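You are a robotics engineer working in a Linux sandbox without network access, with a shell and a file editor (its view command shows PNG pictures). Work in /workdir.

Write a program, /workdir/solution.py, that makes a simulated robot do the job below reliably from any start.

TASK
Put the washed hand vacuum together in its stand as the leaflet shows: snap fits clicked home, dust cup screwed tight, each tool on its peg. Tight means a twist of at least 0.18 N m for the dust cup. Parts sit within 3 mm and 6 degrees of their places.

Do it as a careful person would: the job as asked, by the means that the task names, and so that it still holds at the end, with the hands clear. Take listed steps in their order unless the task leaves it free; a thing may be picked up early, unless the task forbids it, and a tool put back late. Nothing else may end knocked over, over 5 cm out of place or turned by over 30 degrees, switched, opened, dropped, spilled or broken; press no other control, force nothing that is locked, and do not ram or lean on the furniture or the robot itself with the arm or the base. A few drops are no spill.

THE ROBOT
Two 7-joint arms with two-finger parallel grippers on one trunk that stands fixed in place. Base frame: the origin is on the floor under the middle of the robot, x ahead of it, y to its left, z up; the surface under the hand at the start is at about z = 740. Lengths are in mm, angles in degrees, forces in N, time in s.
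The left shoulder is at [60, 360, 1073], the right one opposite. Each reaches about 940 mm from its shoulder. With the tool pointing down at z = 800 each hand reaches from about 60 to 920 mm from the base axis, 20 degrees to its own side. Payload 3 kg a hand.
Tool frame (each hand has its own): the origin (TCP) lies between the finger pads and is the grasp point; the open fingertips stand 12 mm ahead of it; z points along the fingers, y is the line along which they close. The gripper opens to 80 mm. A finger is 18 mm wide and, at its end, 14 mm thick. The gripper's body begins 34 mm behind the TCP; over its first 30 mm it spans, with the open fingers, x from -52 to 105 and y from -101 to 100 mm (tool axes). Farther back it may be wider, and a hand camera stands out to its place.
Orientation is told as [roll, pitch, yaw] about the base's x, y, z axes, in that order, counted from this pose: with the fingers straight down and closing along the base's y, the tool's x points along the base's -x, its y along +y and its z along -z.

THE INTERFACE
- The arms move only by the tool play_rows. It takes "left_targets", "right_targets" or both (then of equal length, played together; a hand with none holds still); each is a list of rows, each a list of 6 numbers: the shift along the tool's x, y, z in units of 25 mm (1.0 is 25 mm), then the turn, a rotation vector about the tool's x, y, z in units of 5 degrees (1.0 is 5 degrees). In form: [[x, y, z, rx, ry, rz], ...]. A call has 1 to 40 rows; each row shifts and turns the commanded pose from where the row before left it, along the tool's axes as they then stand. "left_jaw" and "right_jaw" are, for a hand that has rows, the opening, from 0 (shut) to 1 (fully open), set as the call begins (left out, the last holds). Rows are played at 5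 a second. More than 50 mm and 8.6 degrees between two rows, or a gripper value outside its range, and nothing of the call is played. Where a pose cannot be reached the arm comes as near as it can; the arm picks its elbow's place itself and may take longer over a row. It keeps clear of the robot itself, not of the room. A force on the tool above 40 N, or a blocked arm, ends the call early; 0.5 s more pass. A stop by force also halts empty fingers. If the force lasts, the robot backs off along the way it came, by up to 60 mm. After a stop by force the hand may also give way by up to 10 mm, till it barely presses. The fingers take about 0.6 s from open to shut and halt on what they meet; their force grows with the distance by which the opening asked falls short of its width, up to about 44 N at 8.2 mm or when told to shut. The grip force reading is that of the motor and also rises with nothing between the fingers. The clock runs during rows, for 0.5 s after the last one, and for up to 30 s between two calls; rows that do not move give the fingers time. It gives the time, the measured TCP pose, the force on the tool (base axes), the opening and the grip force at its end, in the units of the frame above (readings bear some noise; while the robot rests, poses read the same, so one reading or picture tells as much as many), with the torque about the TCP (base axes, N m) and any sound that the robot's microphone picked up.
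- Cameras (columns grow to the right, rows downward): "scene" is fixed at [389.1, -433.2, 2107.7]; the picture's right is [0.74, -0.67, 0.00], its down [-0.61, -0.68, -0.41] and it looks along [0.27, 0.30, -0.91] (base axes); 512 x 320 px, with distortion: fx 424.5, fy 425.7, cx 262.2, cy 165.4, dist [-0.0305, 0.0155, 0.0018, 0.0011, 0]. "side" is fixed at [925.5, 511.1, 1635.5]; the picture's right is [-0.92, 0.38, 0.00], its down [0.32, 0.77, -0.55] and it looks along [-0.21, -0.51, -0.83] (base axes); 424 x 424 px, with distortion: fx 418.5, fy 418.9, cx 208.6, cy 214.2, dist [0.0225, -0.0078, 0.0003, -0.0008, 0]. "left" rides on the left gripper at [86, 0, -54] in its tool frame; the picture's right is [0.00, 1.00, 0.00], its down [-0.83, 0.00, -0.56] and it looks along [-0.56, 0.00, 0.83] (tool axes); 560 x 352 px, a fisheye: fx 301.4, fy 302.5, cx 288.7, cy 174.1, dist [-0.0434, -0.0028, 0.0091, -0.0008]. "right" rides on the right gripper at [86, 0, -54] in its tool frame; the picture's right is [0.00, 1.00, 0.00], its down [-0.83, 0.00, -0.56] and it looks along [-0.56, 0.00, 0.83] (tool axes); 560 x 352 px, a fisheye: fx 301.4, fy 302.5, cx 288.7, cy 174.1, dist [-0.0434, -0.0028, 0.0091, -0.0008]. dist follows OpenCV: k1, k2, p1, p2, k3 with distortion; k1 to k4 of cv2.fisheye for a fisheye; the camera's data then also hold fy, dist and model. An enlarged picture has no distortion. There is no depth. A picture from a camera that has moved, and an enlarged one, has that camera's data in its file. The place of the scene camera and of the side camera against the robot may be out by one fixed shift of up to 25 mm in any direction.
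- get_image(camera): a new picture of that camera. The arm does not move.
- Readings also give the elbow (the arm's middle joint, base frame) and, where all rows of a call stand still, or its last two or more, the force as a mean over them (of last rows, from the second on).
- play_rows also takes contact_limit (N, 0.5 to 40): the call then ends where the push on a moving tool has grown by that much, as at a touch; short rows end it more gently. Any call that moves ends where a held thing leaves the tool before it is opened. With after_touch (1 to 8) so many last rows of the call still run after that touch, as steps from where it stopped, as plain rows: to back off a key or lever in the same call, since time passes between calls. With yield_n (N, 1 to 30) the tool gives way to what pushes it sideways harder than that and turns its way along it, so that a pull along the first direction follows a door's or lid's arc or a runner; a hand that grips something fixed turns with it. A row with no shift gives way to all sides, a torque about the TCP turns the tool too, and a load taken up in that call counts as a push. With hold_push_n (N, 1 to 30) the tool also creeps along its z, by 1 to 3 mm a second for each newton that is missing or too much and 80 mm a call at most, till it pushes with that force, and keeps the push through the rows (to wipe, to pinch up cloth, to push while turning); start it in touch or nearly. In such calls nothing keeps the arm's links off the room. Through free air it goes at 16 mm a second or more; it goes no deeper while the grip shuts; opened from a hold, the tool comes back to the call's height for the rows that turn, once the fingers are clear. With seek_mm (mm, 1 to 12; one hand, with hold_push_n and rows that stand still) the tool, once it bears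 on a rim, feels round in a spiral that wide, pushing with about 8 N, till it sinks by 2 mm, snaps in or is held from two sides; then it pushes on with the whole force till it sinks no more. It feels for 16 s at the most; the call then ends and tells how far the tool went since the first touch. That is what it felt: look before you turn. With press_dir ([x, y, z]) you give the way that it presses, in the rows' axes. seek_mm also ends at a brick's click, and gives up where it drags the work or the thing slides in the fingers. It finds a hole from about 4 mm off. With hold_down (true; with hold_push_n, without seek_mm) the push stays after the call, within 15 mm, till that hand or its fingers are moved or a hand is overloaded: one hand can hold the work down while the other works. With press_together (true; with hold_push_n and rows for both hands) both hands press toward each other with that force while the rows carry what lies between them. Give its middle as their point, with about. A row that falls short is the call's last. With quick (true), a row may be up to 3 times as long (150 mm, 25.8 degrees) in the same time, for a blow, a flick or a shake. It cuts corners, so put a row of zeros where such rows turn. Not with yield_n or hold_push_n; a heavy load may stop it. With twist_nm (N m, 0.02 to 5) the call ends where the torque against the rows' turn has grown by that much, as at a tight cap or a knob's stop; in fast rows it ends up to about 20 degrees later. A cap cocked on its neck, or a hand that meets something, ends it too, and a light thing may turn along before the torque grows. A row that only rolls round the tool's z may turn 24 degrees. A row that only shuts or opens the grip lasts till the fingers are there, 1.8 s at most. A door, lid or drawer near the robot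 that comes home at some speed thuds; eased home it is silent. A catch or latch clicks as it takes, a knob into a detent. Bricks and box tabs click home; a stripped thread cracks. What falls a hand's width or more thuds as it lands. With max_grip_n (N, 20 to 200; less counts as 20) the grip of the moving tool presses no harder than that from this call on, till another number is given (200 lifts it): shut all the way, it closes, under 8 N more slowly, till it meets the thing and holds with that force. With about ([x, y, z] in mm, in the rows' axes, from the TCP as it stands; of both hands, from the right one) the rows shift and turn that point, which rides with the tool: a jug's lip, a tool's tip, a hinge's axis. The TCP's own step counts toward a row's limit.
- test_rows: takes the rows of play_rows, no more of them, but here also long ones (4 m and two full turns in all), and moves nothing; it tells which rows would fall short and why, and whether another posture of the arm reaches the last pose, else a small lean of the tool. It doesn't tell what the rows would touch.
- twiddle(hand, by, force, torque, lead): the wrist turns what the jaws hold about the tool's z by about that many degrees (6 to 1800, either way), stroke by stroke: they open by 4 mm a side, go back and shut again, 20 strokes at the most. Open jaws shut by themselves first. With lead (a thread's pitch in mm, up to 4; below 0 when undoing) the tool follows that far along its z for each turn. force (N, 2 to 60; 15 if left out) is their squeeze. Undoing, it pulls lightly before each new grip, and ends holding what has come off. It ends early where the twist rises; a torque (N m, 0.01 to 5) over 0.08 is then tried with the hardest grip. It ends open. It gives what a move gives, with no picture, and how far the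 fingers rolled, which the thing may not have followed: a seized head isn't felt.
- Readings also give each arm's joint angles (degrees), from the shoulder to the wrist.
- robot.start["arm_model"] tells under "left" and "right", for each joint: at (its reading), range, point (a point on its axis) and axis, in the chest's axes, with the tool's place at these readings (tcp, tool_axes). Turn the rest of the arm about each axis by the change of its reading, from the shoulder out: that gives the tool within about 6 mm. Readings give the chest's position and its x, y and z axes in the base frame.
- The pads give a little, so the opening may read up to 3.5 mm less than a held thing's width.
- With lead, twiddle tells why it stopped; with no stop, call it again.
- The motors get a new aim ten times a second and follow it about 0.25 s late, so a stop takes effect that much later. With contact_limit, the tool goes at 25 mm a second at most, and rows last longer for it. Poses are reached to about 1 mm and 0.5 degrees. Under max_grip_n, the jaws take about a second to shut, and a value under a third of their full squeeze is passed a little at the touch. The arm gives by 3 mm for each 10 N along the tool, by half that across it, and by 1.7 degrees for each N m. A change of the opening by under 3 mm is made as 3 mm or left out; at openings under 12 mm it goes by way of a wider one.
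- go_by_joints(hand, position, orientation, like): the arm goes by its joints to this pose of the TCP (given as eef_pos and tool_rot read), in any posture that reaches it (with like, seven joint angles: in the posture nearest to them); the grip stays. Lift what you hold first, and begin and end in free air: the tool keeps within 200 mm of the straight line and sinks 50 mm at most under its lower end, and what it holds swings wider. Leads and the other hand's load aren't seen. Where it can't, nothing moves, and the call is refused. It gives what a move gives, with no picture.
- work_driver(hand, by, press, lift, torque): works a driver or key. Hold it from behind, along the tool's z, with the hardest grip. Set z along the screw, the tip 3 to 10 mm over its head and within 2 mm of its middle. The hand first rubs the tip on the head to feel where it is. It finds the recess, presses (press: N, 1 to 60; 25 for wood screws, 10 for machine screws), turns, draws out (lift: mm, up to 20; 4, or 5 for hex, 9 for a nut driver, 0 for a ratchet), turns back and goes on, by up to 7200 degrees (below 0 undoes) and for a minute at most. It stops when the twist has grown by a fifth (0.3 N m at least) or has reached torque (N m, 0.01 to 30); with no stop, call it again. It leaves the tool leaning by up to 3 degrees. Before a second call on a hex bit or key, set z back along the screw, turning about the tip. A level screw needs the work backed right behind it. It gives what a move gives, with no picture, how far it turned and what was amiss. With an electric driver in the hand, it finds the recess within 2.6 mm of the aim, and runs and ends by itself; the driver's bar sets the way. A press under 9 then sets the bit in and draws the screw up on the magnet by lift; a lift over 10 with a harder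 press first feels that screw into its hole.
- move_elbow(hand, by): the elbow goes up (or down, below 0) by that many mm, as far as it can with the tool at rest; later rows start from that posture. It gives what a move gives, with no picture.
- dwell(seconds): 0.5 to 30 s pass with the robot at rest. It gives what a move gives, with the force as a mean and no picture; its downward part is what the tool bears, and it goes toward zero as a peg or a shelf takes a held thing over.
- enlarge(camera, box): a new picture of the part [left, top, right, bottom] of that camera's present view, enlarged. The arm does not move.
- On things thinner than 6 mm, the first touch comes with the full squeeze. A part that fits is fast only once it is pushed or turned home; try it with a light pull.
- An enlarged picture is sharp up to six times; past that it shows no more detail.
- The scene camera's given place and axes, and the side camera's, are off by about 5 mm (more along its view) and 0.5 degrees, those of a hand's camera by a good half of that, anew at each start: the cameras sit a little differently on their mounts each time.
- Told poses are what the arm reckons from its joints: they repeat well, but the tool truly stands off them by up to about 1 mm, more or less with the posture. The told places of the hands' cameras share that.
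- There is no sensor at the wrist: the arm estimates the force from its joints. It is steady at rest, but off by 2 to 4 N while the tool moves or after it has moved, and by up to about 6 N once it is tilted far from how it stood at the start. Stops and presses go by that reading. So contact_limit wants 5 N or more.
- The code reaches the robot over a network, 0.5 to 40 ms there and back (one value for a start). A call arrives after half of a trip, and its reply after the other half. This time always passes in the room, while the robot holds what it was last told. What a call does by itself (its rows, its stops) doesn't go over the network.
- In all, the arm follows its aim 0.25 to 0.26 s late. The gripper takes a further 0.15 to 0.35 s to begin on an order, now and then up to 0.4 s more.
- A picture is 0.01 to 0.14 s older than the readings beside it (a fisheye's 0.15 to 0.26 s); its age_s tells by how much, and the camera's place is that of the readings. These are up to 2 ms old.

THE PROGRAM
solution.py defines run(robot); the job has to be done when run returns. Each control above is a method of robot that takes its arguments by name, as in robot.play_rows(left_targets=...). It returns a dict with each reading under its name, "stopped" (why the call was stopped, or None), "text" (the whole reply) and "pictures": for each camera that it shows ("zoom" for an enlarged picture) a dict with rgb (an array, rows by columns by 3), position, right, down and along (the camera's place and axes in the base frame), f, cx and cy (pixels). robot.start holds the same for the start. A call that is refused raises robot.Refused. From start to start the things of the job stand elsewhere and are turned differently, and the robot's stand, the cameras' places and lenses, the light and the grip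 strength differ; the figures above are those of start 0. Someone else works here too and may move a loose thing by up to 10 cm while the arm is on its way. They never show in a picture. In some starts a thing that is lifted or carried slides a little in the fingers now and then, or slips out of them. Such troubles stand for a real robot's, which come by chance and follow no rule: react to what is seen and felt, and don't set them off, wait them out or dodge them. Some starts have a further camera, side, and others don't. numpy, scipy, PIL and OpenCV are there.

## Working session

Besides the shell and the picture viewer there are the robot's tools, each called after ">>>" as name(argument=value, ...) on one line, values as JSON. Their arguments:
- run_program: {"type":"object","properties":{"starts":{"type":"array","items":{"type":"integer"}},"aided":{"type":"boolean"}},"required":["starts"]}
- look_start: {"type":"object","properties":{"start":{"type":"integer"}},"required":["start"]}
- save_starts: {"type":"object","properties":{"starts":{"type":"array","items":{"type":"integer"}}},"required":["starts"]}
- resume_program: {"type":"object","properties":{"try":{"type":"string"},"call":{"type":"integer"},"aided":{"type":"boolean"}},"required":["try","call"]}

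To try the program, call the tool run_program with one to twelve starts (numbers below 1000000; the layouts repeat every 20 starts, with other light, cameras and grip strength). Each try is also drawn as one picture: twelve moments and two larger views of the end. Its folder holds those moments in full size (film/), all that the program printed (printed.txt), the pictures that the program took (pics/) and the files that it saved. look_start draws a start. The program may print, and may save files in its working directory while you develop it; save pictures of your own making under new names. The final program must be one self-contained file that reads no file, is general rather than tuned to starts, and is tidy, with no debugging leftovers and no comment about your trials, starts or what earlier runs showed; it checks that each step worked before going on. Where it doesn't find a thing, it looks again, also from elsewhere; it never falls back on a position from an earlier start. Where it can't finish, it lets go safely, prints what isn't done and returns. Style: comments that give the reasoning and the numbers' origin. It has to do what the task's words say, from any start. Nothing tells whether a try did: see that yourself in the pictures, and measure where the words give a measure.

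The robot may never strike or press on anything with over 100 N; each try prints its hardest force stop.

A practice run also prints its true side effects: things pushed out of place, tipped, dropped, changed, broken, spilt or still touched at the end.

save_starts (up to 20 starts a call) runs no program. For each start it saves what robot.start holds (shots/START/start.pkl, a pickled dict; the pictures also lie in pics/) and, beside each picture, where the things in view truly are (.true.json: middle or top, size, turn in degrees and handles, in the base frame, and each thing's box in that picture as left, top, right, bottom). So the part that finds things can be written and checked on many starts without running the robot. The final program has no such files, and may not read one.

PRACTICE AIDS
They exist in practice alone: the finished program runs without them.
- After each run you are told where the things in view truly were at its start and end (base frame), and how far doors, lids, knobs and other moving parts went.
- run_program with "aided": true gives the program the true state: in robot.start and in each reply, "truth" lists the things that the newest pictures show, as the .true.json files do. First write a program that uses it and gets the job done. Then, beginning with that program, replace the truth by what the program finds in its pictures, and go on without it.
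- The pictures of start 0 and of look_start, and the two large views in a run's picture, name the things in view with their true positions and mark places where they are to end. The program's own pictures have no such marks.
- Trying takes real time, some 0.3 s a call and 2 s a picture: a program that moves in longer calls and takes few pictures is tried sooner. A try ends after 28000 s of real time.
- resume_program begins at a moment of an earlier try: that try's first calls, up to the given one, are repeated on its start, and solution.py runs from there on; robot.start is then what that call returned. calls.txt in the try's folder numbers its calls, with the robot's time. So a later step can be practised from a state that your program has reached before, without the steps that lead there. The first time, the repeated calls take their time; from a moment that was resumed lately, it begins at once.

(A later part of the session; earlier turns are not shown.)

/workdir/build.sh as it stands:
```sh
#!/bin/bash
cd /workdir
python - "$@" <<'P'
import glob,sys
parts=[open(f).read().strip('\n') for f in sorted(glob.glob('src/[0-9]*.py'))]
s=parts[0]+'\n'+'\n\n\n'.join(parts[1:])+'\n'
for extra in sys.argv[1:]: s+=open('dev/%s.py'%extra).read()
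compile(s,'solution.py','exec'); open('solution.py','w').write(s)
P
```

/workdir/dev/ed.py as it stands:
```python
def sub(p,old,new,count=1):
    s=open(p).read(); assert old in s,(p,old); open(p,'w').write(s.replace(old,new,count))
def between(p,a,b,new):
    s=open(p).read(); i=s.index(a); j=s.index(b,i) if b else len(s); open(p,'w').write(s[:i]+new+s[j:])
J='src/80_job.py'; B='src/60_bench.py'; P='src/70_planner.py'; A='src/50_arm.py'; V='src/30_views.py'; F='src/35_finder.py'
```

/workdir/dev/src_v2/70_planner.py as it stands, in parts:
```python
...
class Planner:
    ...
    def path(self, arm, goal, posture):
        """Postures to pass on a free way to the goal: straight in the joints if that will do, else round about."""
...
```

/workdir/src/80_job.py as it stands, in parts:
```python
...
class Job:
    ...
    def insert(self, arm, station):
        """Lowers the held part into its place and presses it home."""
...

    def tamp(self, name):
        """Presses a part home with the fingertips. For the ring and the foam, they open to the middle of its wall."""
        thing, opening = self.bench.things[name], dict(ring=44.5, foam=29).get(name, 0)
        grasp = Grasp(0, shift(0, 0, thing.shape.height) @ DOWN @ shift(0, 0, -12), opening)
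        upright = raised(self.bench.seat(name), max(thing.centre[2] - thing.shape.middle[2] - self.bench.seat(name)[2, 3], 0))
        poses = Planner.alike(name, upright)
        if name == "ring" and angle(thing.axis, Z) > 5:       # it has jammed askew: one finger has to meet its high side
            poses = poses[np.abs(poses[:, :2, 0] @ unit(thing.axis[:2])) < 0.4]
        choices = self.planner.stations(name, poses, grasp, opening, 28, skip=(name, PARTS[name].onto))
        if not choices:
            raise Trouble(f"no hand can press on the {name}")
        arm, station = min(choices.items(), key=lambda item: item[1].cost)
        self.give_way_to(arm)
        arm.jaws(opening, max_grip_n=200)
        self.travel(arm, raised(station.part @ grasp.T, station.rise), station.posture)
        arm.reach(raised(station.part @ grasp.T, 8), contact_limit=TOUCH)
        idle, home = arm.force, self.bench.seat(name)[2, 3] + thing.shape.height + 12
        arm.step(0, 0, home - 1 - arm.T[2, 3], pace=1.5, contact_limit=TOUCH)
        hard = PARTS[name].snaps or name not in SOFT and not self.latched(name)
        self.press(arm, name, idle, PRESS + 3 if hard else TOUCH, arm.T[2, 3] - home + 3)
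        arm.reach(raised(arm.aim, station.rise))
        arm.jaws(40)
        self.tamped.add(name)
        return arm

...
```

```bash
cd /workdir && python - <<'P'
import sys; sys.path.insert(0,'dev')
from ed import *
s=open('dev/src_v2/80_job.py').read(); i=s.index('    def tamp('); j=s.index('        if not choices:',i)
between(J,'    def tamp(','        if not choices:',s[i:j])
P
diff -r dev/src_v2 src; ./build.sh debug
```

```text
diff -r dev/src_v2/30_views.py src/30_views.py
220,221c220,221
< def refit(thing, views, slack, others=(), axes=np.eye(3)):
<     """Fits one thing with a narrow, a middling and a wide search, and keeps what the pictures bear out best.
---
> def refit(thing, views, slack, others=(), axes=np.eye(3), starts=()):
>     """Fits one thing with a wide search and with narrower ones, and keeps what the pictures bear out best.
223,224c223,225
<     A wide search could lock onto a neighbouring edge although the thing is just where it was thought.
<     So the farther a result lies beyond the slack, the more edges it has to show.
---
>     A wide search can lock onto neighbouring edges, such as stripes, pleats or mesh. So the narrower ones
>     also set out from the poses in `starts`. Most often, though, the thing is just where it was thought:
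>     a result from elsewhere, or one beyond the slack, has to show more edges than chance would add.
227c228,230
<     searches = [(thing.T, 1, (1.5, 0.8, 0.8)), (thing.T, 2, (3, 1.5, 0.8, 0.8)), (thing.T, 5, (9, 5, 2.5, 1.3, 0.8))]
---
>     searches = [(T, *width) for T in (thing.T, *starts) for width in ((1, (1.5, 0.8, 0.8)), (2, (3, 1.5, 0.8, 0.8)))]
>     searches.append((thing.T, 5, (9, 5, 2.5, 1.3, 0.8)))
>     least = len(searches)
232c235
<         if len(guesses) >= 3 and max(share for _, share, _ in guesses) > 0.75:
---
>         if len(guesses) >= least and max(share for _, share, _ in guesses) > 0.75:
238c241,242
<         guesses.append((share - 0.006 * np.linalg.norm(move / np.maximum(slack, 0.2)), share, guess.T))
---
>         handicap = 0.025 * (T is not thing.T) + 0.006 * np.linalg.norm(move / np.maximum(slack, 0.2))
>         guesses.append((share - handicap, share, guess.T))
diff -r dev/src_v2/60_bench.py src/60_bench.py
12a13
>         self.wanted = [*PARTS]  # the parts that haven't been given up on
31c32
<         return [name for name in PARTS if name not in self.things]
---
>         return [name for name in self.wanted if name not in self.things]
45c46
<         return next((name for name in PARTS if name not in self.seated), None)
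---
>         return next((name for name in self.wanted if name not in self.seated), None)
diff -r dev/src_v2/80_job.py src/80_job.py
12a13
> CARRYING_HOP = 25       # mm: the hand stays under 0.1 m/s, so a part that it loses isn't flung across the table
40,43c41,47
<         way = self.planner.path(arm, goal, posture)
<         # The robot finds its own way within a hop, so the hops are kept short.
<         stops = [joints for a, b in zip(way, way[1:])
<                  for joints in np.linspace(a, b, math.ceil(np.abs((b - a) / (30, 30, 30, 30, 45, 45, 70)).max()) + 1)[1:]]
---
>         way, stops = self.planner.path(arm, goal, posture), []
>         for a, b in zip(way, way[1:]):
>             # The robot finds its own way within a hop, so the hops are kept short.
>             hops = np.abs((b - a) / (30, 30, 30, 30, 45, 45, 70)).max()
>             if arm.held:
>                 hops = max(hops, apart(*arm.chain.forward(np.array([a, b]))[0])[0] / CARRYING_HOP)
>             stops += list(np.linspace(a, b, math.ceil(hops) + 1)[1:])
155,163c159,166
<         """Finds how the part lies in the fingers: it can shift along the pads and swivel between them."""
<         axes, pads, guesses = arm.T[:3, :3], apply(arm.T, PAD * Z), []
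<         for slide, swivel in itertools.product((0, 10), (0, -20, 20)):
<             load = arm.load
<             load.T = shift(0, 0, -slide) @ about(turn(axes[:, 1], swivel), pads) @ load.T
<             guesses.append((refit(load, [view], (1, 0.3, 1, 0.5, 2.5, 0.5), self.bench.others(load), axes), load.T))
<             if guesses[0][0] > SEEN[arm.held]:       # it is about where it was
<                 break
<         share, T = max(guesses, key=lambda guess: guess[0])
---
>         """Finds how the part lies in the fingers: it can slide down between the pads and swivel on them."""
>         load, axes, pads = arm.load, arm.T[:3, :3], apply(arm.T, PAD * Z)
>         starts = [raised(load.T, -slide) for slide in (3, 6, 9, 12)]
>         starts += [raised(about(turn(axes[:, 1], swivel), pads) @ load.T, -slide)
>                    for swivel in (-20, -10, 10, 20) for slide in (0, 3, 9)]
>         share = refit(load, [view], (1, 0.3, 1, 0.5, 2.5, 0.5), self.bench.others(load), axes, starts)
>         if load.name in SOFT:       # a light pinch hardly shuts when it loses its part, so the colour has to bear it out too
>             share *= plausible(load, view, self.bench.others(load))
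168c171
<         arm.grip = inverse(arm.T) @ T
---
>         arm.grip = inverse(arm.T) @ load.T
252a256,257
>         if apply(arm.grip, thing.shape.edge_at)[:, 2].min() > 8 and grasp.width != RING_WALL:
>             raise Trouble(f"the {name} has slid to the last 4 mm of the pads")
269,270c274,276
<         except Trouble as trouble:      # if it is still there, it is set down by feel and not dropped
<             print(trouble)
---
>         except Trouble:     # if it is still there, it is set down by feel and not dropped
>             if not arm.held:
>                 raise
377c383,384
<             share = refit(guess, [view], (0.3, 0.3, 1.5, 1.5, 1.5, 0.01 if guess.shape.round else 2), others)
---
>             share = refit(guess, [view], (0.3, 0.3, 1.5, 1.5, 1.5, 0.01 if guess.shape.round else 2), others,
>                           starts=[raised(T, rise) for rise in (3, 6, 9)])
558c565
<         for name in PARTS:
---
>         for name in self.bench.wanted:
566c573
<         if self.undone():
---
>         if self.bench.due():
572c579
<     while max(setbacks.values(), default=0) < TRIES:
---
>     while True:
575,576c582
<             print("The vacuum is put together.")
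<             return
---
>             break
579d584
<             setbacks[job.bench.due()] += 1
581c586,592
<     print("Not done:", "; ".join(job.undone()))
---
>         name = job.bench.due()
>         setbacks[name] += 1
>         if setbacks[name] == TRIES:
>             if name not in PEG_X:
>                 break
>             job.bench.wanted.remove(name)       # the other tools don't depend on this one
>     print("Not done: " + "; ".join(job.undone()) if job.undone() else "The vacuum is put together.")
```

>>> run_program(starts=[3010,3011,3012,3013,3014,3015,3016,3017,3018,3019], aided=true)

```text
start 3010: the program ran to its end; ended at 1653 s after 985 calls; force stops 0; side effects: none; picture: runs/068_start3010/film.png
truly, at the start (base frame, mm): battery pack middle [838.0, 370.0, 780.0], turned -90.0 degrees; sealing ring middle [753.0, 270.0, 760.0], turned -90.0 degrees; foam sleeve middle [658.0, 343.0, 764.0], turned 151.0 degrees; mesh strainer middle [677.0, 262.0, 768.0], turned -128.0 degrees; extension tube middle [702.0, -276.0, 796.0], turned -152.0 degrees; crevice nozzle middle [650.0, -186.0, 788.0], turned 35.0 degrees; dusting brush middle [771.0, -289.0, 772.0], turned -178.0 degrees; mattress nozzle middle [627.0, -263.0, 775.0], turned 118.0 degrees; motor unit middle [758.0, 386.0, 770.0], turned 139.0 degrees; pleated filter middle [820.0, 240.0, 758.0], turned -17.0 degrees; dust cup middle [790.0, -215.0, 770.0], turned -120.0 degrees; nose cone middle [849.0, -295.0, 765.0], turned -81.0 degrees; vacuum stand middle [778.0, 20.0, 763.0], turned -90.0 degrees; nozzle tray middle [744.0, -271.0, 745.0], turned -86.0 degrees; vacuum parts tray middle [753.0, 320.0, 751.0], turned -90.0 degrees
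truly, at the end (base frame, mm): battery pack middle [778.0, 114.0, 794.0], turned -108.0 degrees; sealing ring middle [779.0, 114.0, 876.0], turned -124.0 degrees; foam sleeve middle [778.0, 114.0, 906.0], turned 135.0 degrees; mesh strainer middle [779.0, 114.0, 911.0], turned -130.0 degrees; extension tube middle [778.0, 45.0, 810.0], turned -92.0 degrees; crevice nozzle middle [779.0, 0.0, 802.0], turned -91.0 degrees; dusting brush middle [778.0, -45.0, 786.0], turned -149.0 degrees; mattress nozzle middle [778.0, -90.0, 789.0], turned 90.0 degrees; motor unit middle [778.0, 114.0, 859.0], turned 77.0 degrees; pleated filter middle [778.0, 114.0, 908.0], turned 79.0 degrees; dust cup middle [778.0, 114.0, 914.0], turned -88.0 degrees; nose cone middle [778.0, 114.0, 960.0], turned -66.0 degrees
the motor isn't where it was
the jaws find no light grip
the filter slipped out of the fingers
The vacuum is put together.

start 3011: the program ran to its end; ended at 1297 s after 801 calls; force stops 0; side effects: none; picture: runs/068_start3011/film.png
truly, at the start (base frame, mm): battery pack middle [737.0, 225.0, 780.0], turned -88.0 degrees; sealing ring middle [655.0, 123.0, 760.0], turned -88.0 degrees; foam sleeve middle [568.0, 89.0, 764.0], turned 4.0 degrees; mesh strainer middle [564.0, 148.0, 768.0], turned -139.0 degrees; extension tube middle [652.0, -415.0, 796.0], turned 122.0 degrees; crevice nozzle middle [596.0, -356.0, 788.0], turned -122.0 degrees; dusting brush middle [573.0, -426.0, 772.0], turned 75.0 degrees; mattress nozzle middle [538.0, -327.0, 775.0], turned -168.0 degrees; motor unit middle [652.0, 222.0, 787.0], turned -88.0 degrees; pleated filter middle [719.0, 161.0, 758.0], turned 51.0 degrees; dust cup middle [751.0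, -385.0, 770.0], turned 72.0 degrees; nose cone middle [736.0, -463.0, 765.0], turned -92.0 degrees; vacuum parts tray middle [653.0, 172.0, 751.0], turned -88.0 degrees; vacuum stand middle [678.0, -130.0, 763.0], turned -90.0 degrees; nozzle tray middle [653.0, -410.0, 745.0], turned -92.0 degrees
truly, at the end (base frame, mm): battery pack middle [678.0, -35.0, 794.0], turned -105.0 degrees; sealing ring middle [678.0, -35.0, 876.0], turned -87.0 degrees; foam sleeve middle [678.0, -35.0, 906.0], turned -16.0 degrees; mesh strainer middle [678.0, -35.0, 911.0], turned -155.0 degrees; extension tube middle [678.0, -105.0, 810.0], turned -143.0 degrees; crevice nozzle middle [678.0, -150.0, 802.0], turned -90.0 degrees; dusting brush middle [678.0, -195.0, 786.0], turned 108.0 degrees; mattress nozzle middle [678.0, -240.0, 789.0], turned -90.0 degrees; motor unit middle [678.0, -35.0, 859.0], turned -105.0 degrees; pleated filter middle [678.0, -35.0, 908.0], turned 105.0 degrees; dust cup middle [678.0, -35.0, 914.0], turned 93.0 degrees; nose cone middle [678.0, -35.0, 960.0], turned -69.0 degrees; nozzle tray middle [653.0, -410.0, 745.0], turned -92.0 degrees
the cup isn't where it was
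the cone slipped out of the fingers
The vacuum is put together.

start 3012: the program ran to its end; ended at 1054 s after 643 calls; force stops 0; side effects: none; picture: runs/068_start3012/film.png
truly, at the start (base frame, mm): battery pack middle [745.0, 299.0, 780.0], turned -87.0 degrees; sealing ring middle [653.0, 270.0, 760.0], turned -90.0 degrees; foam sleeve middle [543.0, 378.0, 764.0], turned -30.0 degrees; mesh strainer middle [579.0, 315.0, 768.0], turned -141.0 degrees; extension tube middle [697.0, -277.0, 796.0], turned -121.0 degrees; crevice nozzle middle [586.0, -283.0, 788.0], turned -120.0 degrees; dusting brush middle [502.0, -99.0, 766.0], turned 111.0 degrees; mattress nozzle middle [593.0, -352.0, 775.0], turned 175.0 degrees; motor unit middle [723.0, 371.0, 771.0], turned -108.0 degrees; pleated filter middle [706.0, 261.0, 759.0], turned -35.0 degrees; dust cup middle [748.0, -221.0, 782.0], turned -90.0 degrees; nose cone middle [763.0, -308.0, 765.0], turned 8.0 degrees; vacuum stand middle [678.0, 20.0, 763.0], turned -90.0 degrees; vacuum parts tray middle [653.0, 320.0, 751.0], turned -90.0 degrees; nozzle tray middle [662.0, -270.0, 745.0], turned -90.0 degrees
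truly, at the end (base frame, mm): battery pack middle [678.0, 115.0, 794.0], turned -89.0 degrees; sealing ring middle [678.0, 114.0, 876.0], turned -107.0 degrees; foam sleeve middle [678.0, 115.0, 906.0], turned -62.0 degrees; mesh strainer middle [679.0, 115.0, 911.0], turned -173.0 degrees; extension tube middle [678.0, 46.0, 810.0], turned -46.0 degrees; crevice nozzle middle [678.0, 1.0, 802.0], turned -91.0 degrees; dusting brush middle [678.0, -45.0, 786.0], turned 140.0 degrees; mattress nozzle middle [678.0, -90.0, 789.0], turned 90.0 degrees; motor unit middle [678.0, 115.0, 859.0], turned 67.0 degrees; pleated filter middle [678.0, 115.0, 908.0], turned -81.0 degrees; dust cup middle [678.0, 115.0, 914.0], turned -82.0 degrees; nose cone middle [678.0, 115.0, 960.0], turned 36.0 degrees; vacuum parts tray middle [653.0, 320.0, 751.0], turned -90.0 degrees; nozzle tray middle [662.0, -270.0, 745.0], turned -90.0 degrees
The vacuum is put together.

start 3013: the program ran to its end; ended at 1572 s after 934 calls; force stops 0; side effects: none; picture: runs/068_start3013/film.png
truly, at the start (base frame, mm): battery pack middle [615.0, 385.0, 780.0], turned -27.0 degrees; sealing ring middle [684.0, 247.0, 760.0], turned -106.0 degrees; foam sleeve middle [795.0, 253.0, 764.0], turned -27.0 degrees; mesh strainer middle [622.0, 288.0, 768.0], turned 153.0 degrees; extension tube middle [727.0, -218.0, 796.0], turned -8.0 degrees; crevice nozzle middle [742.0, -342.0, 788.0], turned -110.0 degrees; dusting brush middle [655.0, -287.0, 772.0], turned -73.0 degrees; mattress nozzle middle [620.0, -233.0, 775.0], turned -97.0 degrees; motor unit middle [702.0, 345.0, 770.0], turned -49.0 degrees; pleated filter middle [778.0, 186.0, 758.0], turned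 -177.0 degrees; dust cup middle [836.0, -281.0, 770.0], turned 162.0 degrees; nose cone middle [682.0, -361.0, 765.0], turned -96.0 degrees; vacuum parts tray middle [697.0, 295.0, 751.0], turned -106.0 degrees; nozzle tray middle [730.0, -310.0, 745.0], turned -90.0 degrees; vacuum stand middle [728.0, -30.0, 763.0], turned -90.0 degrees; vacuum leaflet middle [984.0, -27.0, 873.0], turned -90.0 degrees
truly, at the end (base frame, mm): battery pack middle [728.0, 65.0, 794.0], turned -57.0 degrees; sealing ring middle [728.0, 65.0, 876.0], turned -120.0 degrees; foam sleeve middle [728.0, 65.0, 906.0], turned -49.0 degrees; mesh strainer middle [728.0, 65.0, 911.0], turned 128.0 degrees; extension tube middle [728.0, -5.0, 810.0], turned 66.0 degrees; crevice nozzle middle [728.0, -50.0, 802.0], turned 89.0 degrees; dusting brush middle [728.0, -95.0, 786.0], turned -28.0 degrees; mattress nozzle middle [728.0, -140.0, 789.0], turned -91.0 degrees; motor unit middle [728.0, 65.0, 859.0], turned 168.0 degrees; pleated filter middle [728.0, 65.0, 908.0], turned 98.0 degrees; dust cup middle [728.0, 65.0, 914.0], turned -125.0 degrees; nose cone middle [728.0, 65.0, 960.0], turned -67.0 degrees; vacuum parts tray middle [697.0, 295.0, 751.0], turned -106.0 degrees
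the motor isn't where it was
the strainer isn't where it was
the crevice slipped out of the fingers
The vacuum is put together.

start 3014: the program ran to its end; ended at 1051 s after 628 calls; force stops 0; side effects: none; picture: runs/068_start3014/film.png
truly, at the start (base frame, mm): battery pack middle [848.0, 340.0, 780.0], turned -113.0 degrees; sealing ring middle [748.0, 266.0, 760.0], turned -98.0 degrees; foam sleeve middle [679.0, 377.0, 764.0], turned -98.0 degrees; mesh strainer middle [664.0, 278.0, 768.0], turned -98.0 degrees; extension tube middle [641.0, -256.0, 796.0], turned -69.0 degrees; crevice nozzle middle [651.0, -326.0, 788.0], turned -13.0 degrees; dusting brush middle [708.0, -306.0, 772.0], turned -37.0 degrees; mattress nozzle middle [753.0, -219.0, 775.0], turned -99.0 degrees; motor unit middle [763.0, 364.0, 787.0], turned -98.0 degrees; pleated filter middle [659.0, 332.0, 758.0], turned 71.0 degrees; dust cup middle [837.0, -232.0, 782.0], turned -99.0 degrees; nose cone middle [658.0, -173.0, 765.0], turned 163.0 degrees; nozzle tray middle [746.0, -268.0, 745.0], turned -99.0 degrees; vacuum stand middle [778.0, 20.0, 763.0], turned -90.0 degrees; vacuum parts tray middle [756.0, 315.0, 751.0], turned -98.0 degrees
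truly, at the end (base frame, mm): battery pack middle [778.0, 115.0, 794.0], turned -130.0 degrees; sealing ring middle [779.0, 115.0, 876.0], turned -116.0 degrees; foam sleeve middle [779.0, 115.0, 906.0], turned -118.0 degrees; mesh strainer middle [779.0, 115.0, 911.0], turned -101.0 degrees; extension tube middle [778.0, 45.0, 810.0], turned -9.0 degrees; crevice nozzle middle [778.0, 0.0, 802.0], turned -90.0 degrees; dusting brush middle [778.0, -45.0, 786.0], turned -143.0 degrees; mattress nozzle middle [778.0, -90.0, 789.0], turned -90.0 degrees; motor unit middle [778.0, 115.0, 859.0], turned -116.0 degrees; pleated filter middle [778.0, 115.0, 908.0], turned 98.0 degrees; dust cup middle [778.0, 115.0, 914.0], turned -17.0 degrees; nose cone middle [778.0, 115.0, 960.0], turned -167.0 degrees
The vacuum is put together.

start 3015: the program ran to its end; ended at 1082 s after 669 calls; force stops 0; side effects: none; picture: runs/068_start3015/film.png
truly, at the start (base frame, mm): battery pack middle [774.0, 433.0, 780.0], turned -81.0 degrees; sealing ring middle [706.0, 320.0, 760.0], turned -81.0 degrees; foam sleeve middle [648.0, 450.0, 764.0], turned -170.0 degrees; mesh strainer middle [582.0, 396.0, 768.0], turned 59.0 degrees; extension tube middle [642.0, -179.0, 796.0], turned 55.0 degrees; crevice nozzle middle [685.0, -235.0, 788.0], turned 140.0 degrees; dusting brush middle [595.0, -311.0, 772.0], turned -179.0 degrees; mattress nozzle middle [600.0, -254.0, 775.0], turned 118.0 degrees; motor unit middle [713.0, 389.0, 770.0], turned -52.0 degrees; pleated filter middle [797.0, 374.0, 758.0], turned 172.0 degrees; dust cup middle [784.0, -177.0, 782.0], turned -84.0 degrees; nose cone middle [799.0, -249.0, 765.0], turned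 -148.0 degrees; nozzle tray middle [705.0, -235.0, 745.0], turned -84.0 degrees; vacuum stand middle [728.0, 70.0, 763.0], turned -90.0 degrees; vacuum parts tray middle [698.0, 369.0, 751.0], turned -81.0 degrees
truly, at the end (base frame, mm): battery pack middle [728.0, 165.0, 794.0], turned -97.0 degrees; sealing ring middle [729.0, 165.0, 876.0], turned -96.0 degrees; foam sleeve middle [728.0, 164.0, 906.0], turned 158.0 degrees; mesh strainer middle [728.0, 164.0, 911.0], turned 42.0 degrees; extension tube middle [728.0, 96.0, 810.0], turned 131.0 degrees; crevice nozzle middle [728.0, 50.0, 802.0], turned -90.0 degrees; dusting brush middle [728.0, 5.0, 786.0], turned -119.0 degrees; mattress nozzle middle [728.0, -39.0, 789.0], turned 90.0 degrees; motor unit middle [728.0, 165.0, 859.0], turned 163.0 degrees; pleated filter middle [728.0, 165.0, 908.0], turned 103.0 degrees; dust cup middle [728.0, 165.0, 914.0], turned -32.0 degrees; nose cone middle [728.0, 165.0, 960.0], turned -119.0 degrees; vacuum parts tray middle [698.0, 369.0, 751.0], turned -81.0 degrees
The vacuum is put together.

start 3016: the program ran to its end; ended at 1064 s after 659 calls; force stops 0; side effects: none; picture: runs/068_start3016/film.png
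truly, at the start (base frame, mm): battery pack middle [742.0, 369.0, 780.0], turned 175.0 degrees; sealing ring middle [630.0, 280.0, 760.0], turned -96.0 degrees; foam sleeve middle [573.0, 345.0, 764.0], turned -70.0 degrees; mesh strainer middle [541.0, 411.0, 768.0], turned 76.0 degrees; extension tube middle [621.0, -228.0, 796.0], turned -166.0 degrees; crevice nozzle middle [801.0, -173.0, 782.0], turned 137.0 degrees; dusting brush middle [620.0, -332.0, 772.0], turned 64.0 degrees; mattress nozzle middle [556.0, -237.0, 775.0], turned -56.0 degrees; motor unit middle [674.0, 382.0, 770.0], turned -28.0 degrees; pleated filter middle [736.0, 244.0, 758.0], turned -79.0 degrees; dust cup middle [722.0, -256.0, 770.0], turned -124.0 degrees; nose cone middle [696.0, -355.0, 765.0], turned 125.0 degrees; vacuum parts tray middle [635.0, 329.0, 751.0], turned -96.0 degrees; vacuum stand middle [678.0, 20.0, 763.0], turned -90.0 degrees
truly, at the end (base frame, mm): battery pack middle [679.0, 115.0, 794.0], turned 143.0 degrees; sealing ring middle [679.0, 115.0, 876.0], turned -113.0 degrees; foam sleeve middle [679.0, 115.0, 906.0], turned -104.0 degrees; mesh strainer middle [679.0, 114.0, 911.0], turned 45.0 degrees; extension tube middle [678.0, 46.0, 810.0], turned -91.0 degrees; crevice nozzle middle [678.0, 0.0, 802.0], turned -90.0 degrees; dusting brush middle [678.0, -45.0, 786.0], turned 93.0 degrees; mattress nozzle middle [678.0, -90.0, 789.0], turned 90.0 degrees; motor unit middle [679.0, 115.0, 859.0], turned 88.0 degrees; pleated filter middle [679.0, 115.0, 908.0], turned 81.0 degrees; dust cup middle [679.0, 115.0, 914.0], turned -112.0 degrees; nose cone middle [679.0, 115.0, 960.0], turned 170.0 degrees; vacuum parts tray middle [635.0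, 329.0, 751.0], turned -96.0 degrees; nozzle tray middle [653.0, -280.0, 745.0], turned -91.0 degrees
The vacuum is put together.

start 3017: the program ran to its end; ended at 1148 s after 708 calls; force stops 0; side effects: none; picture: runs/068_start3017/film.png
truly, at the start (base frame, mm): battery pack middle [746.0, 303.0, 780.0], turned -152.0 degrees; sealing ring middle [676.0, 173.0, 760.0], turned -86.0 degrees; foam sleeve middle [572.0, 253.0, 764.0], turned -74.0 degrees; mesh strainer middle [573.0, 150.0, 768.0], turned -50.0 degrees; extension tube middle [629.0, -390.0, 796.0], turned -35.0 degrees; crevice nozzle middle [594.0, -331.0, 788.0], turned -157.0 degrees; dusting brush middle [681.0, -471.0, 772.0], turned -155.0 degrees; mattress nozzle middle [551.0, -419.0, 775.0], turned -121.0 degrees; motor unit middle [647.0, 260.0, 770.0], turned -118.0 degrees; pleated filter middle [752.0, 230.0, 758.0], turned 179.0 degrees; dust cup middle [738.0, -330.0, 782.0], turned -90.0 degrees; nose cone middle [714.0, -407.0, 765.0], turned -99.0 degrees; vacuum parts tray middle [673.0, 223.0, 751.0], turned -86.0 degrees; vacuum stand middle [678.0, -80.0, 763.0], turned -90.0 degrees; nozzle tray middle [653.0, -380.0, 745.0], turned -90.0 degrees
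truly, at the end (base frame, mm): battery pack middle [677.0, 15.0, 794.0], turned 159.0 degrees; sealing ring middle [678.0, 15.0, 876.0], turned -122.0 degrees; foam sleeve middle [677.0, 15.0, 906.0], turned -110.0 degrees; mesh strainer middle [677.0, 15.0, 911.0], turned -70.0 degrees; extension tube middle [678.0, -55.0, 810.0], turned -80.0 degrees; crevice nozzle middle [678.0, -100.0, 802.0], turned -90.0 degrees; dusting brush middle [678.0, -145.0, 786.0], turned -80.0 degrees; mattress nozzle middle [678.0, -190.0, 789.0], turned -90.0 degrees; motor unit middle [677.0, 15.0, 859.0], turned 105.0 degrees; pleated filter middle [677.0, 15.0, 908.0], turned 62.0 degrees; dust cup middle [677.0, 15.0, 914.0], turned -83.0 degrees; nose cone middle [677.0, 15.0, 960.0], turned -102.0 degrees; nozzle tray middle [653.0, -380.0, 745.0], turned -90.0 degrees
the motor isn't where it was
The vacuum is put together.

start 3018: the program ran to its end; ended at 2200 s after 1368 calls; force stops 0; side effects: vac motor on the floor; vac seal on the floor; vac filter on the floor; vac foam on the floor; vac mesh on the floor; vac cup on the floor; picture: runs/068_start3018/film.png
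truly, at the start (base frame, mm): battery pack middle [798.0, 293.0, 780.0], turned -98.0 degrees; sealing ring middle [700.0, 205.0, 760.0], turned -98.0 degrees; foam sleeve middle [629.0, 280.0, 764.0], turned 157.0 degrees; mesh strainer middle [616.0, 217.0, 768.0], turned -98.0 degrees; extension tube middle [720.0, -250.0, 796.0], turned 93.0 degrees; crevice nozzle middle [582.0, -231.0, 782.0], turned 22.0 degrees; dusting brush middle [672.0, -420.0, 772.0], turned -74.0 degrees; mattress nozzle middle [635.0, -328.0, 775.0], turned -10.0 degrees; motor unit middle [717.0, 330.0, 770.0], turned 4.0 degrees; pleated filter middle [817.0, 200.0, 758.0], turned 69.0 degrees; dust cup middle [800.0, -270.0, 770.0], turned 88.0 degrees; nose cone middle [813.0, -416.0, 765.0], turned -20.0 degrees; vacuum parts tray middle [707.0, 255.0, 751.0], turned -98.0 degrees; vacuum stand middle [728.0, -30.0, 763.0], turned -90.0 degrees; nozzle tray middle [728.0, -342.0, 745.0], turned -90.0 degrees
truly, at the end (base frame, mm): battery pack middle [720.0, 63.0, 794.0], turned -87.0 degrees; sealing ring middle [415.0, 295.0, 24.0], turned 179.0 degrees; foam sleeve middle [415.0, 258.0, 24.0], turned 0.0 degrees; mesh strainer middle [415.0, 258.0, 23.0], turned -2.0 degrees; extension tube middle [720.0, -250.0, 796.0], turned 93.0 degrees; crevice nozzle middle [582.0, -231.0, 782.0], turned 22.0 degrees; dusting brush middle [672.0, -420.0, 772.0], turned -74.0 degrees; mattress nozzle middle [635.0, -328.0, 775.0], turned -10.0 degrees; motor unit middle [416.0, 313.0, 24.0], turned -1.0 degrees; pleated filter middle [415.0, 264.0, 24.0], turned -1.0 degrees; dust cup middle [415.0, 256.0, 24.0], turned 178.0 degrees; nose cone middle [813.0, -416.0, 765.0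], turned -20.0 degrees; nozzle tray middle [728.0, -342.0, 745.0], turned -90.0 degrees
the motor isn't where it was
the cup's thread doesn't take
the left arm was stopped in row 2 (left hand): the force on the tool changed by as much as was asked (hand on the other arm); the commanded pose now lies on the row's line, as far along as the tool got
the right arm was stopped in row 2 (right hand): the force on the tool changed by as much as was asked (hand on the other arm); the commanded pose now lies on the row's line, as far along as the tool got
the motor isn't where it was
The motor isn't in its place any more.
the motor isn't to be seen
the motor isn't to be seen
the motor isn't to be seen
the motor isn't to be seen
the motor isn't to be seen
the motor isn't to be seen
Not done: the motor isn't in its place; the cone isn't in its place; the mattress isn't in its place; the brush isn't in its place; the crevice isn't in its place; the tube isn't in its place; the cup isn't screwed tight

start 3019: the program ran to its end; ended at 1326 s after 819 calls; force stops 0; side effects: none; picture: runs/068_start3019/film.png
truly, at the start (base frame, mm): battery pack middle [788.0, 380.0, 780.0], turned 0.0 degrees; sealing ring middle [703.0, 270.0, 760.0], turned -90.0 degrees; foam sleeve middle [640.0, 408.0, 764.0], turned 8.0 degrees; mesh strainer middle [630.0, 313.0, 768.0], turned 103.0 degrees; extension tube middle [674.0, -290.0, 796.0], turned -120.0 degrees; crevice nozzle middle [731.0, -273.0, 788.0], turned -134.0 degrees; dusting brush middle [625.0, -367.0, 772.0], turned 15.0 degrees; mattress nozzle middle [613.0, -302.0, 775.0], turned -121.0 degrees; motor unit middle [714.0, 370.0, 770.0], turned 108.0 degrees; pleated filter middle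 [773.0, 278.0, 758.0], turned 163.0 degrees; dust cup middle [674.0, -203.0, 770.0], turned -68.0 degrees; nose cone middle [787.0, -335.0, 765.0], turned -94.0 degrees; vacuum parts tray middle [703.0, 320.0, 751.0], turned -90.0 degrees; nozzle tray middle [705.0, -280.0, 745.0], turned -94.0 degrees; vacuum stand middle [728.0, 20.0, 763.0], turned -90.0 degrees
truly, at the end (base frame, mm): battery pack middle [728.0, 115.0, 794.0], turned -31.0 degrees; sealing ring middle [728.0, 115.0, 876.0], turned -121.0 degrees; foam sleeve middle [728.0, 115.0, 906.0], turned -2.0 degrees; mesh strainer middle [729.0, 115.0, 911.0], turned 87.0 degrees; extension tube middle [728.0, 46.0, 810.0], turned -45.0 degrees; crevice nozzle middle [728.0, 0.0, 802.0], turned -90.0 degrees; dusting brush middle [728.0, -45.0, 786.0], turned 73.0 degrees; mattress nozzle middle [728.0, -90.0, 789.0], turned -90.0 degrees; motor unit middle [728.0, 115.0, 859.0], turned 93.0 degrees; pleated filter middle [728.0, 115.0, 908.0], turned 130.0 degrees; dust cup middle [728.0, 115.0, 914.0], turned 74.0 degrees; nose cone middle [728.0, 115.0, 960.0], turned -65.0 degrees; vacuum parts tray middle [703.0, 320.0, 751.0], turned -90.0 degrees; nozzle tray middle [705.0, -280.0, 745.0], turned -94.0 degrees
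the motor isn't where it was
the motor slipped out of the fingers
The vacuum is put together.
```

```bash
cd /workdir; ls runs/068_start3018 | head -50; cat runs/068_start3018/printed.txt | tail -40; wc -l src/*
```

```text
calls.txt
film
film.png
fit001.jpg
fit001.pkl
fit002.jpg
fit002.pkl
fit003.jpg
fit003.pkl
fit004.jpg
fit004.pkl
fit005.jpg
fit005.pkl
fit006.jpg
fit006.pkl
fit007.jpg
fit007.pkl
fit008.jpg
fit008.pkl
fit009.jpg
fit009.pkl
fit010.jpg
fit010.pkl
fit011.jpg
fit011.pkl
fit012.jpg
fit012.pkl
fit013.jpg
fit013.pkl
fit014.jpg
fit014.pkl
fit015.jpg
fit015.pkl
fit016.jpg
fit016.pkl
fit017.jpg
fit017.pkl
fit018.jpg
fit018.pkl
fit019.jpg
fit019.pkl
fit020.jpg
fit020.pkl
fit021.jpg
fit021.pkl
fit022.jpg
fit022.pkl
fit023.jpg
fit023.pkl
fit024.jpg
the motor isn't where it was
the cup's thread doesn't take
the left arm was stopped in row 2 (left hand): the force on the tool changed by as much as was asked (hand on the other arm); the commanded pose now lies on the row's line, as far along as the tool got
the right arm was stopped in row 2 (right hand): the force on the tool changed by as much as was asked (hand on the other arm); the commanded pose now lies on the row's line, as far along as the tool got
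the motor isn't where it was
The motor isn't in its place any more.
the motor isn't to be seen
the motor isn't to be seen
the motor isn't to be seen
the motor isn't to be seen
the motor isn't to be seen
the motor isn't to be seen
Not done: the motor isn't in its place; the cone isn't in its place; the mattress isn't in its place; the brush isn't in its place; the crevice isn't in its place; the tube isn't in its place; the cup isn't screwed tight
    16 src/00_head.py
    82 src/10_geometry.py
   157 src/20_solids.py
    71 src/25_catalogue.py
    32 src/26_parts.py
    57 src/27_hand.py
   244 src/30_views.py
   147 src/35_finder.py
    72 src/40_kinematics.py
   160 src/50_arm.py
   199 src/60_bench.py
   343 src/70_planner.py
   592 src/80_job.py
  2172 total
```

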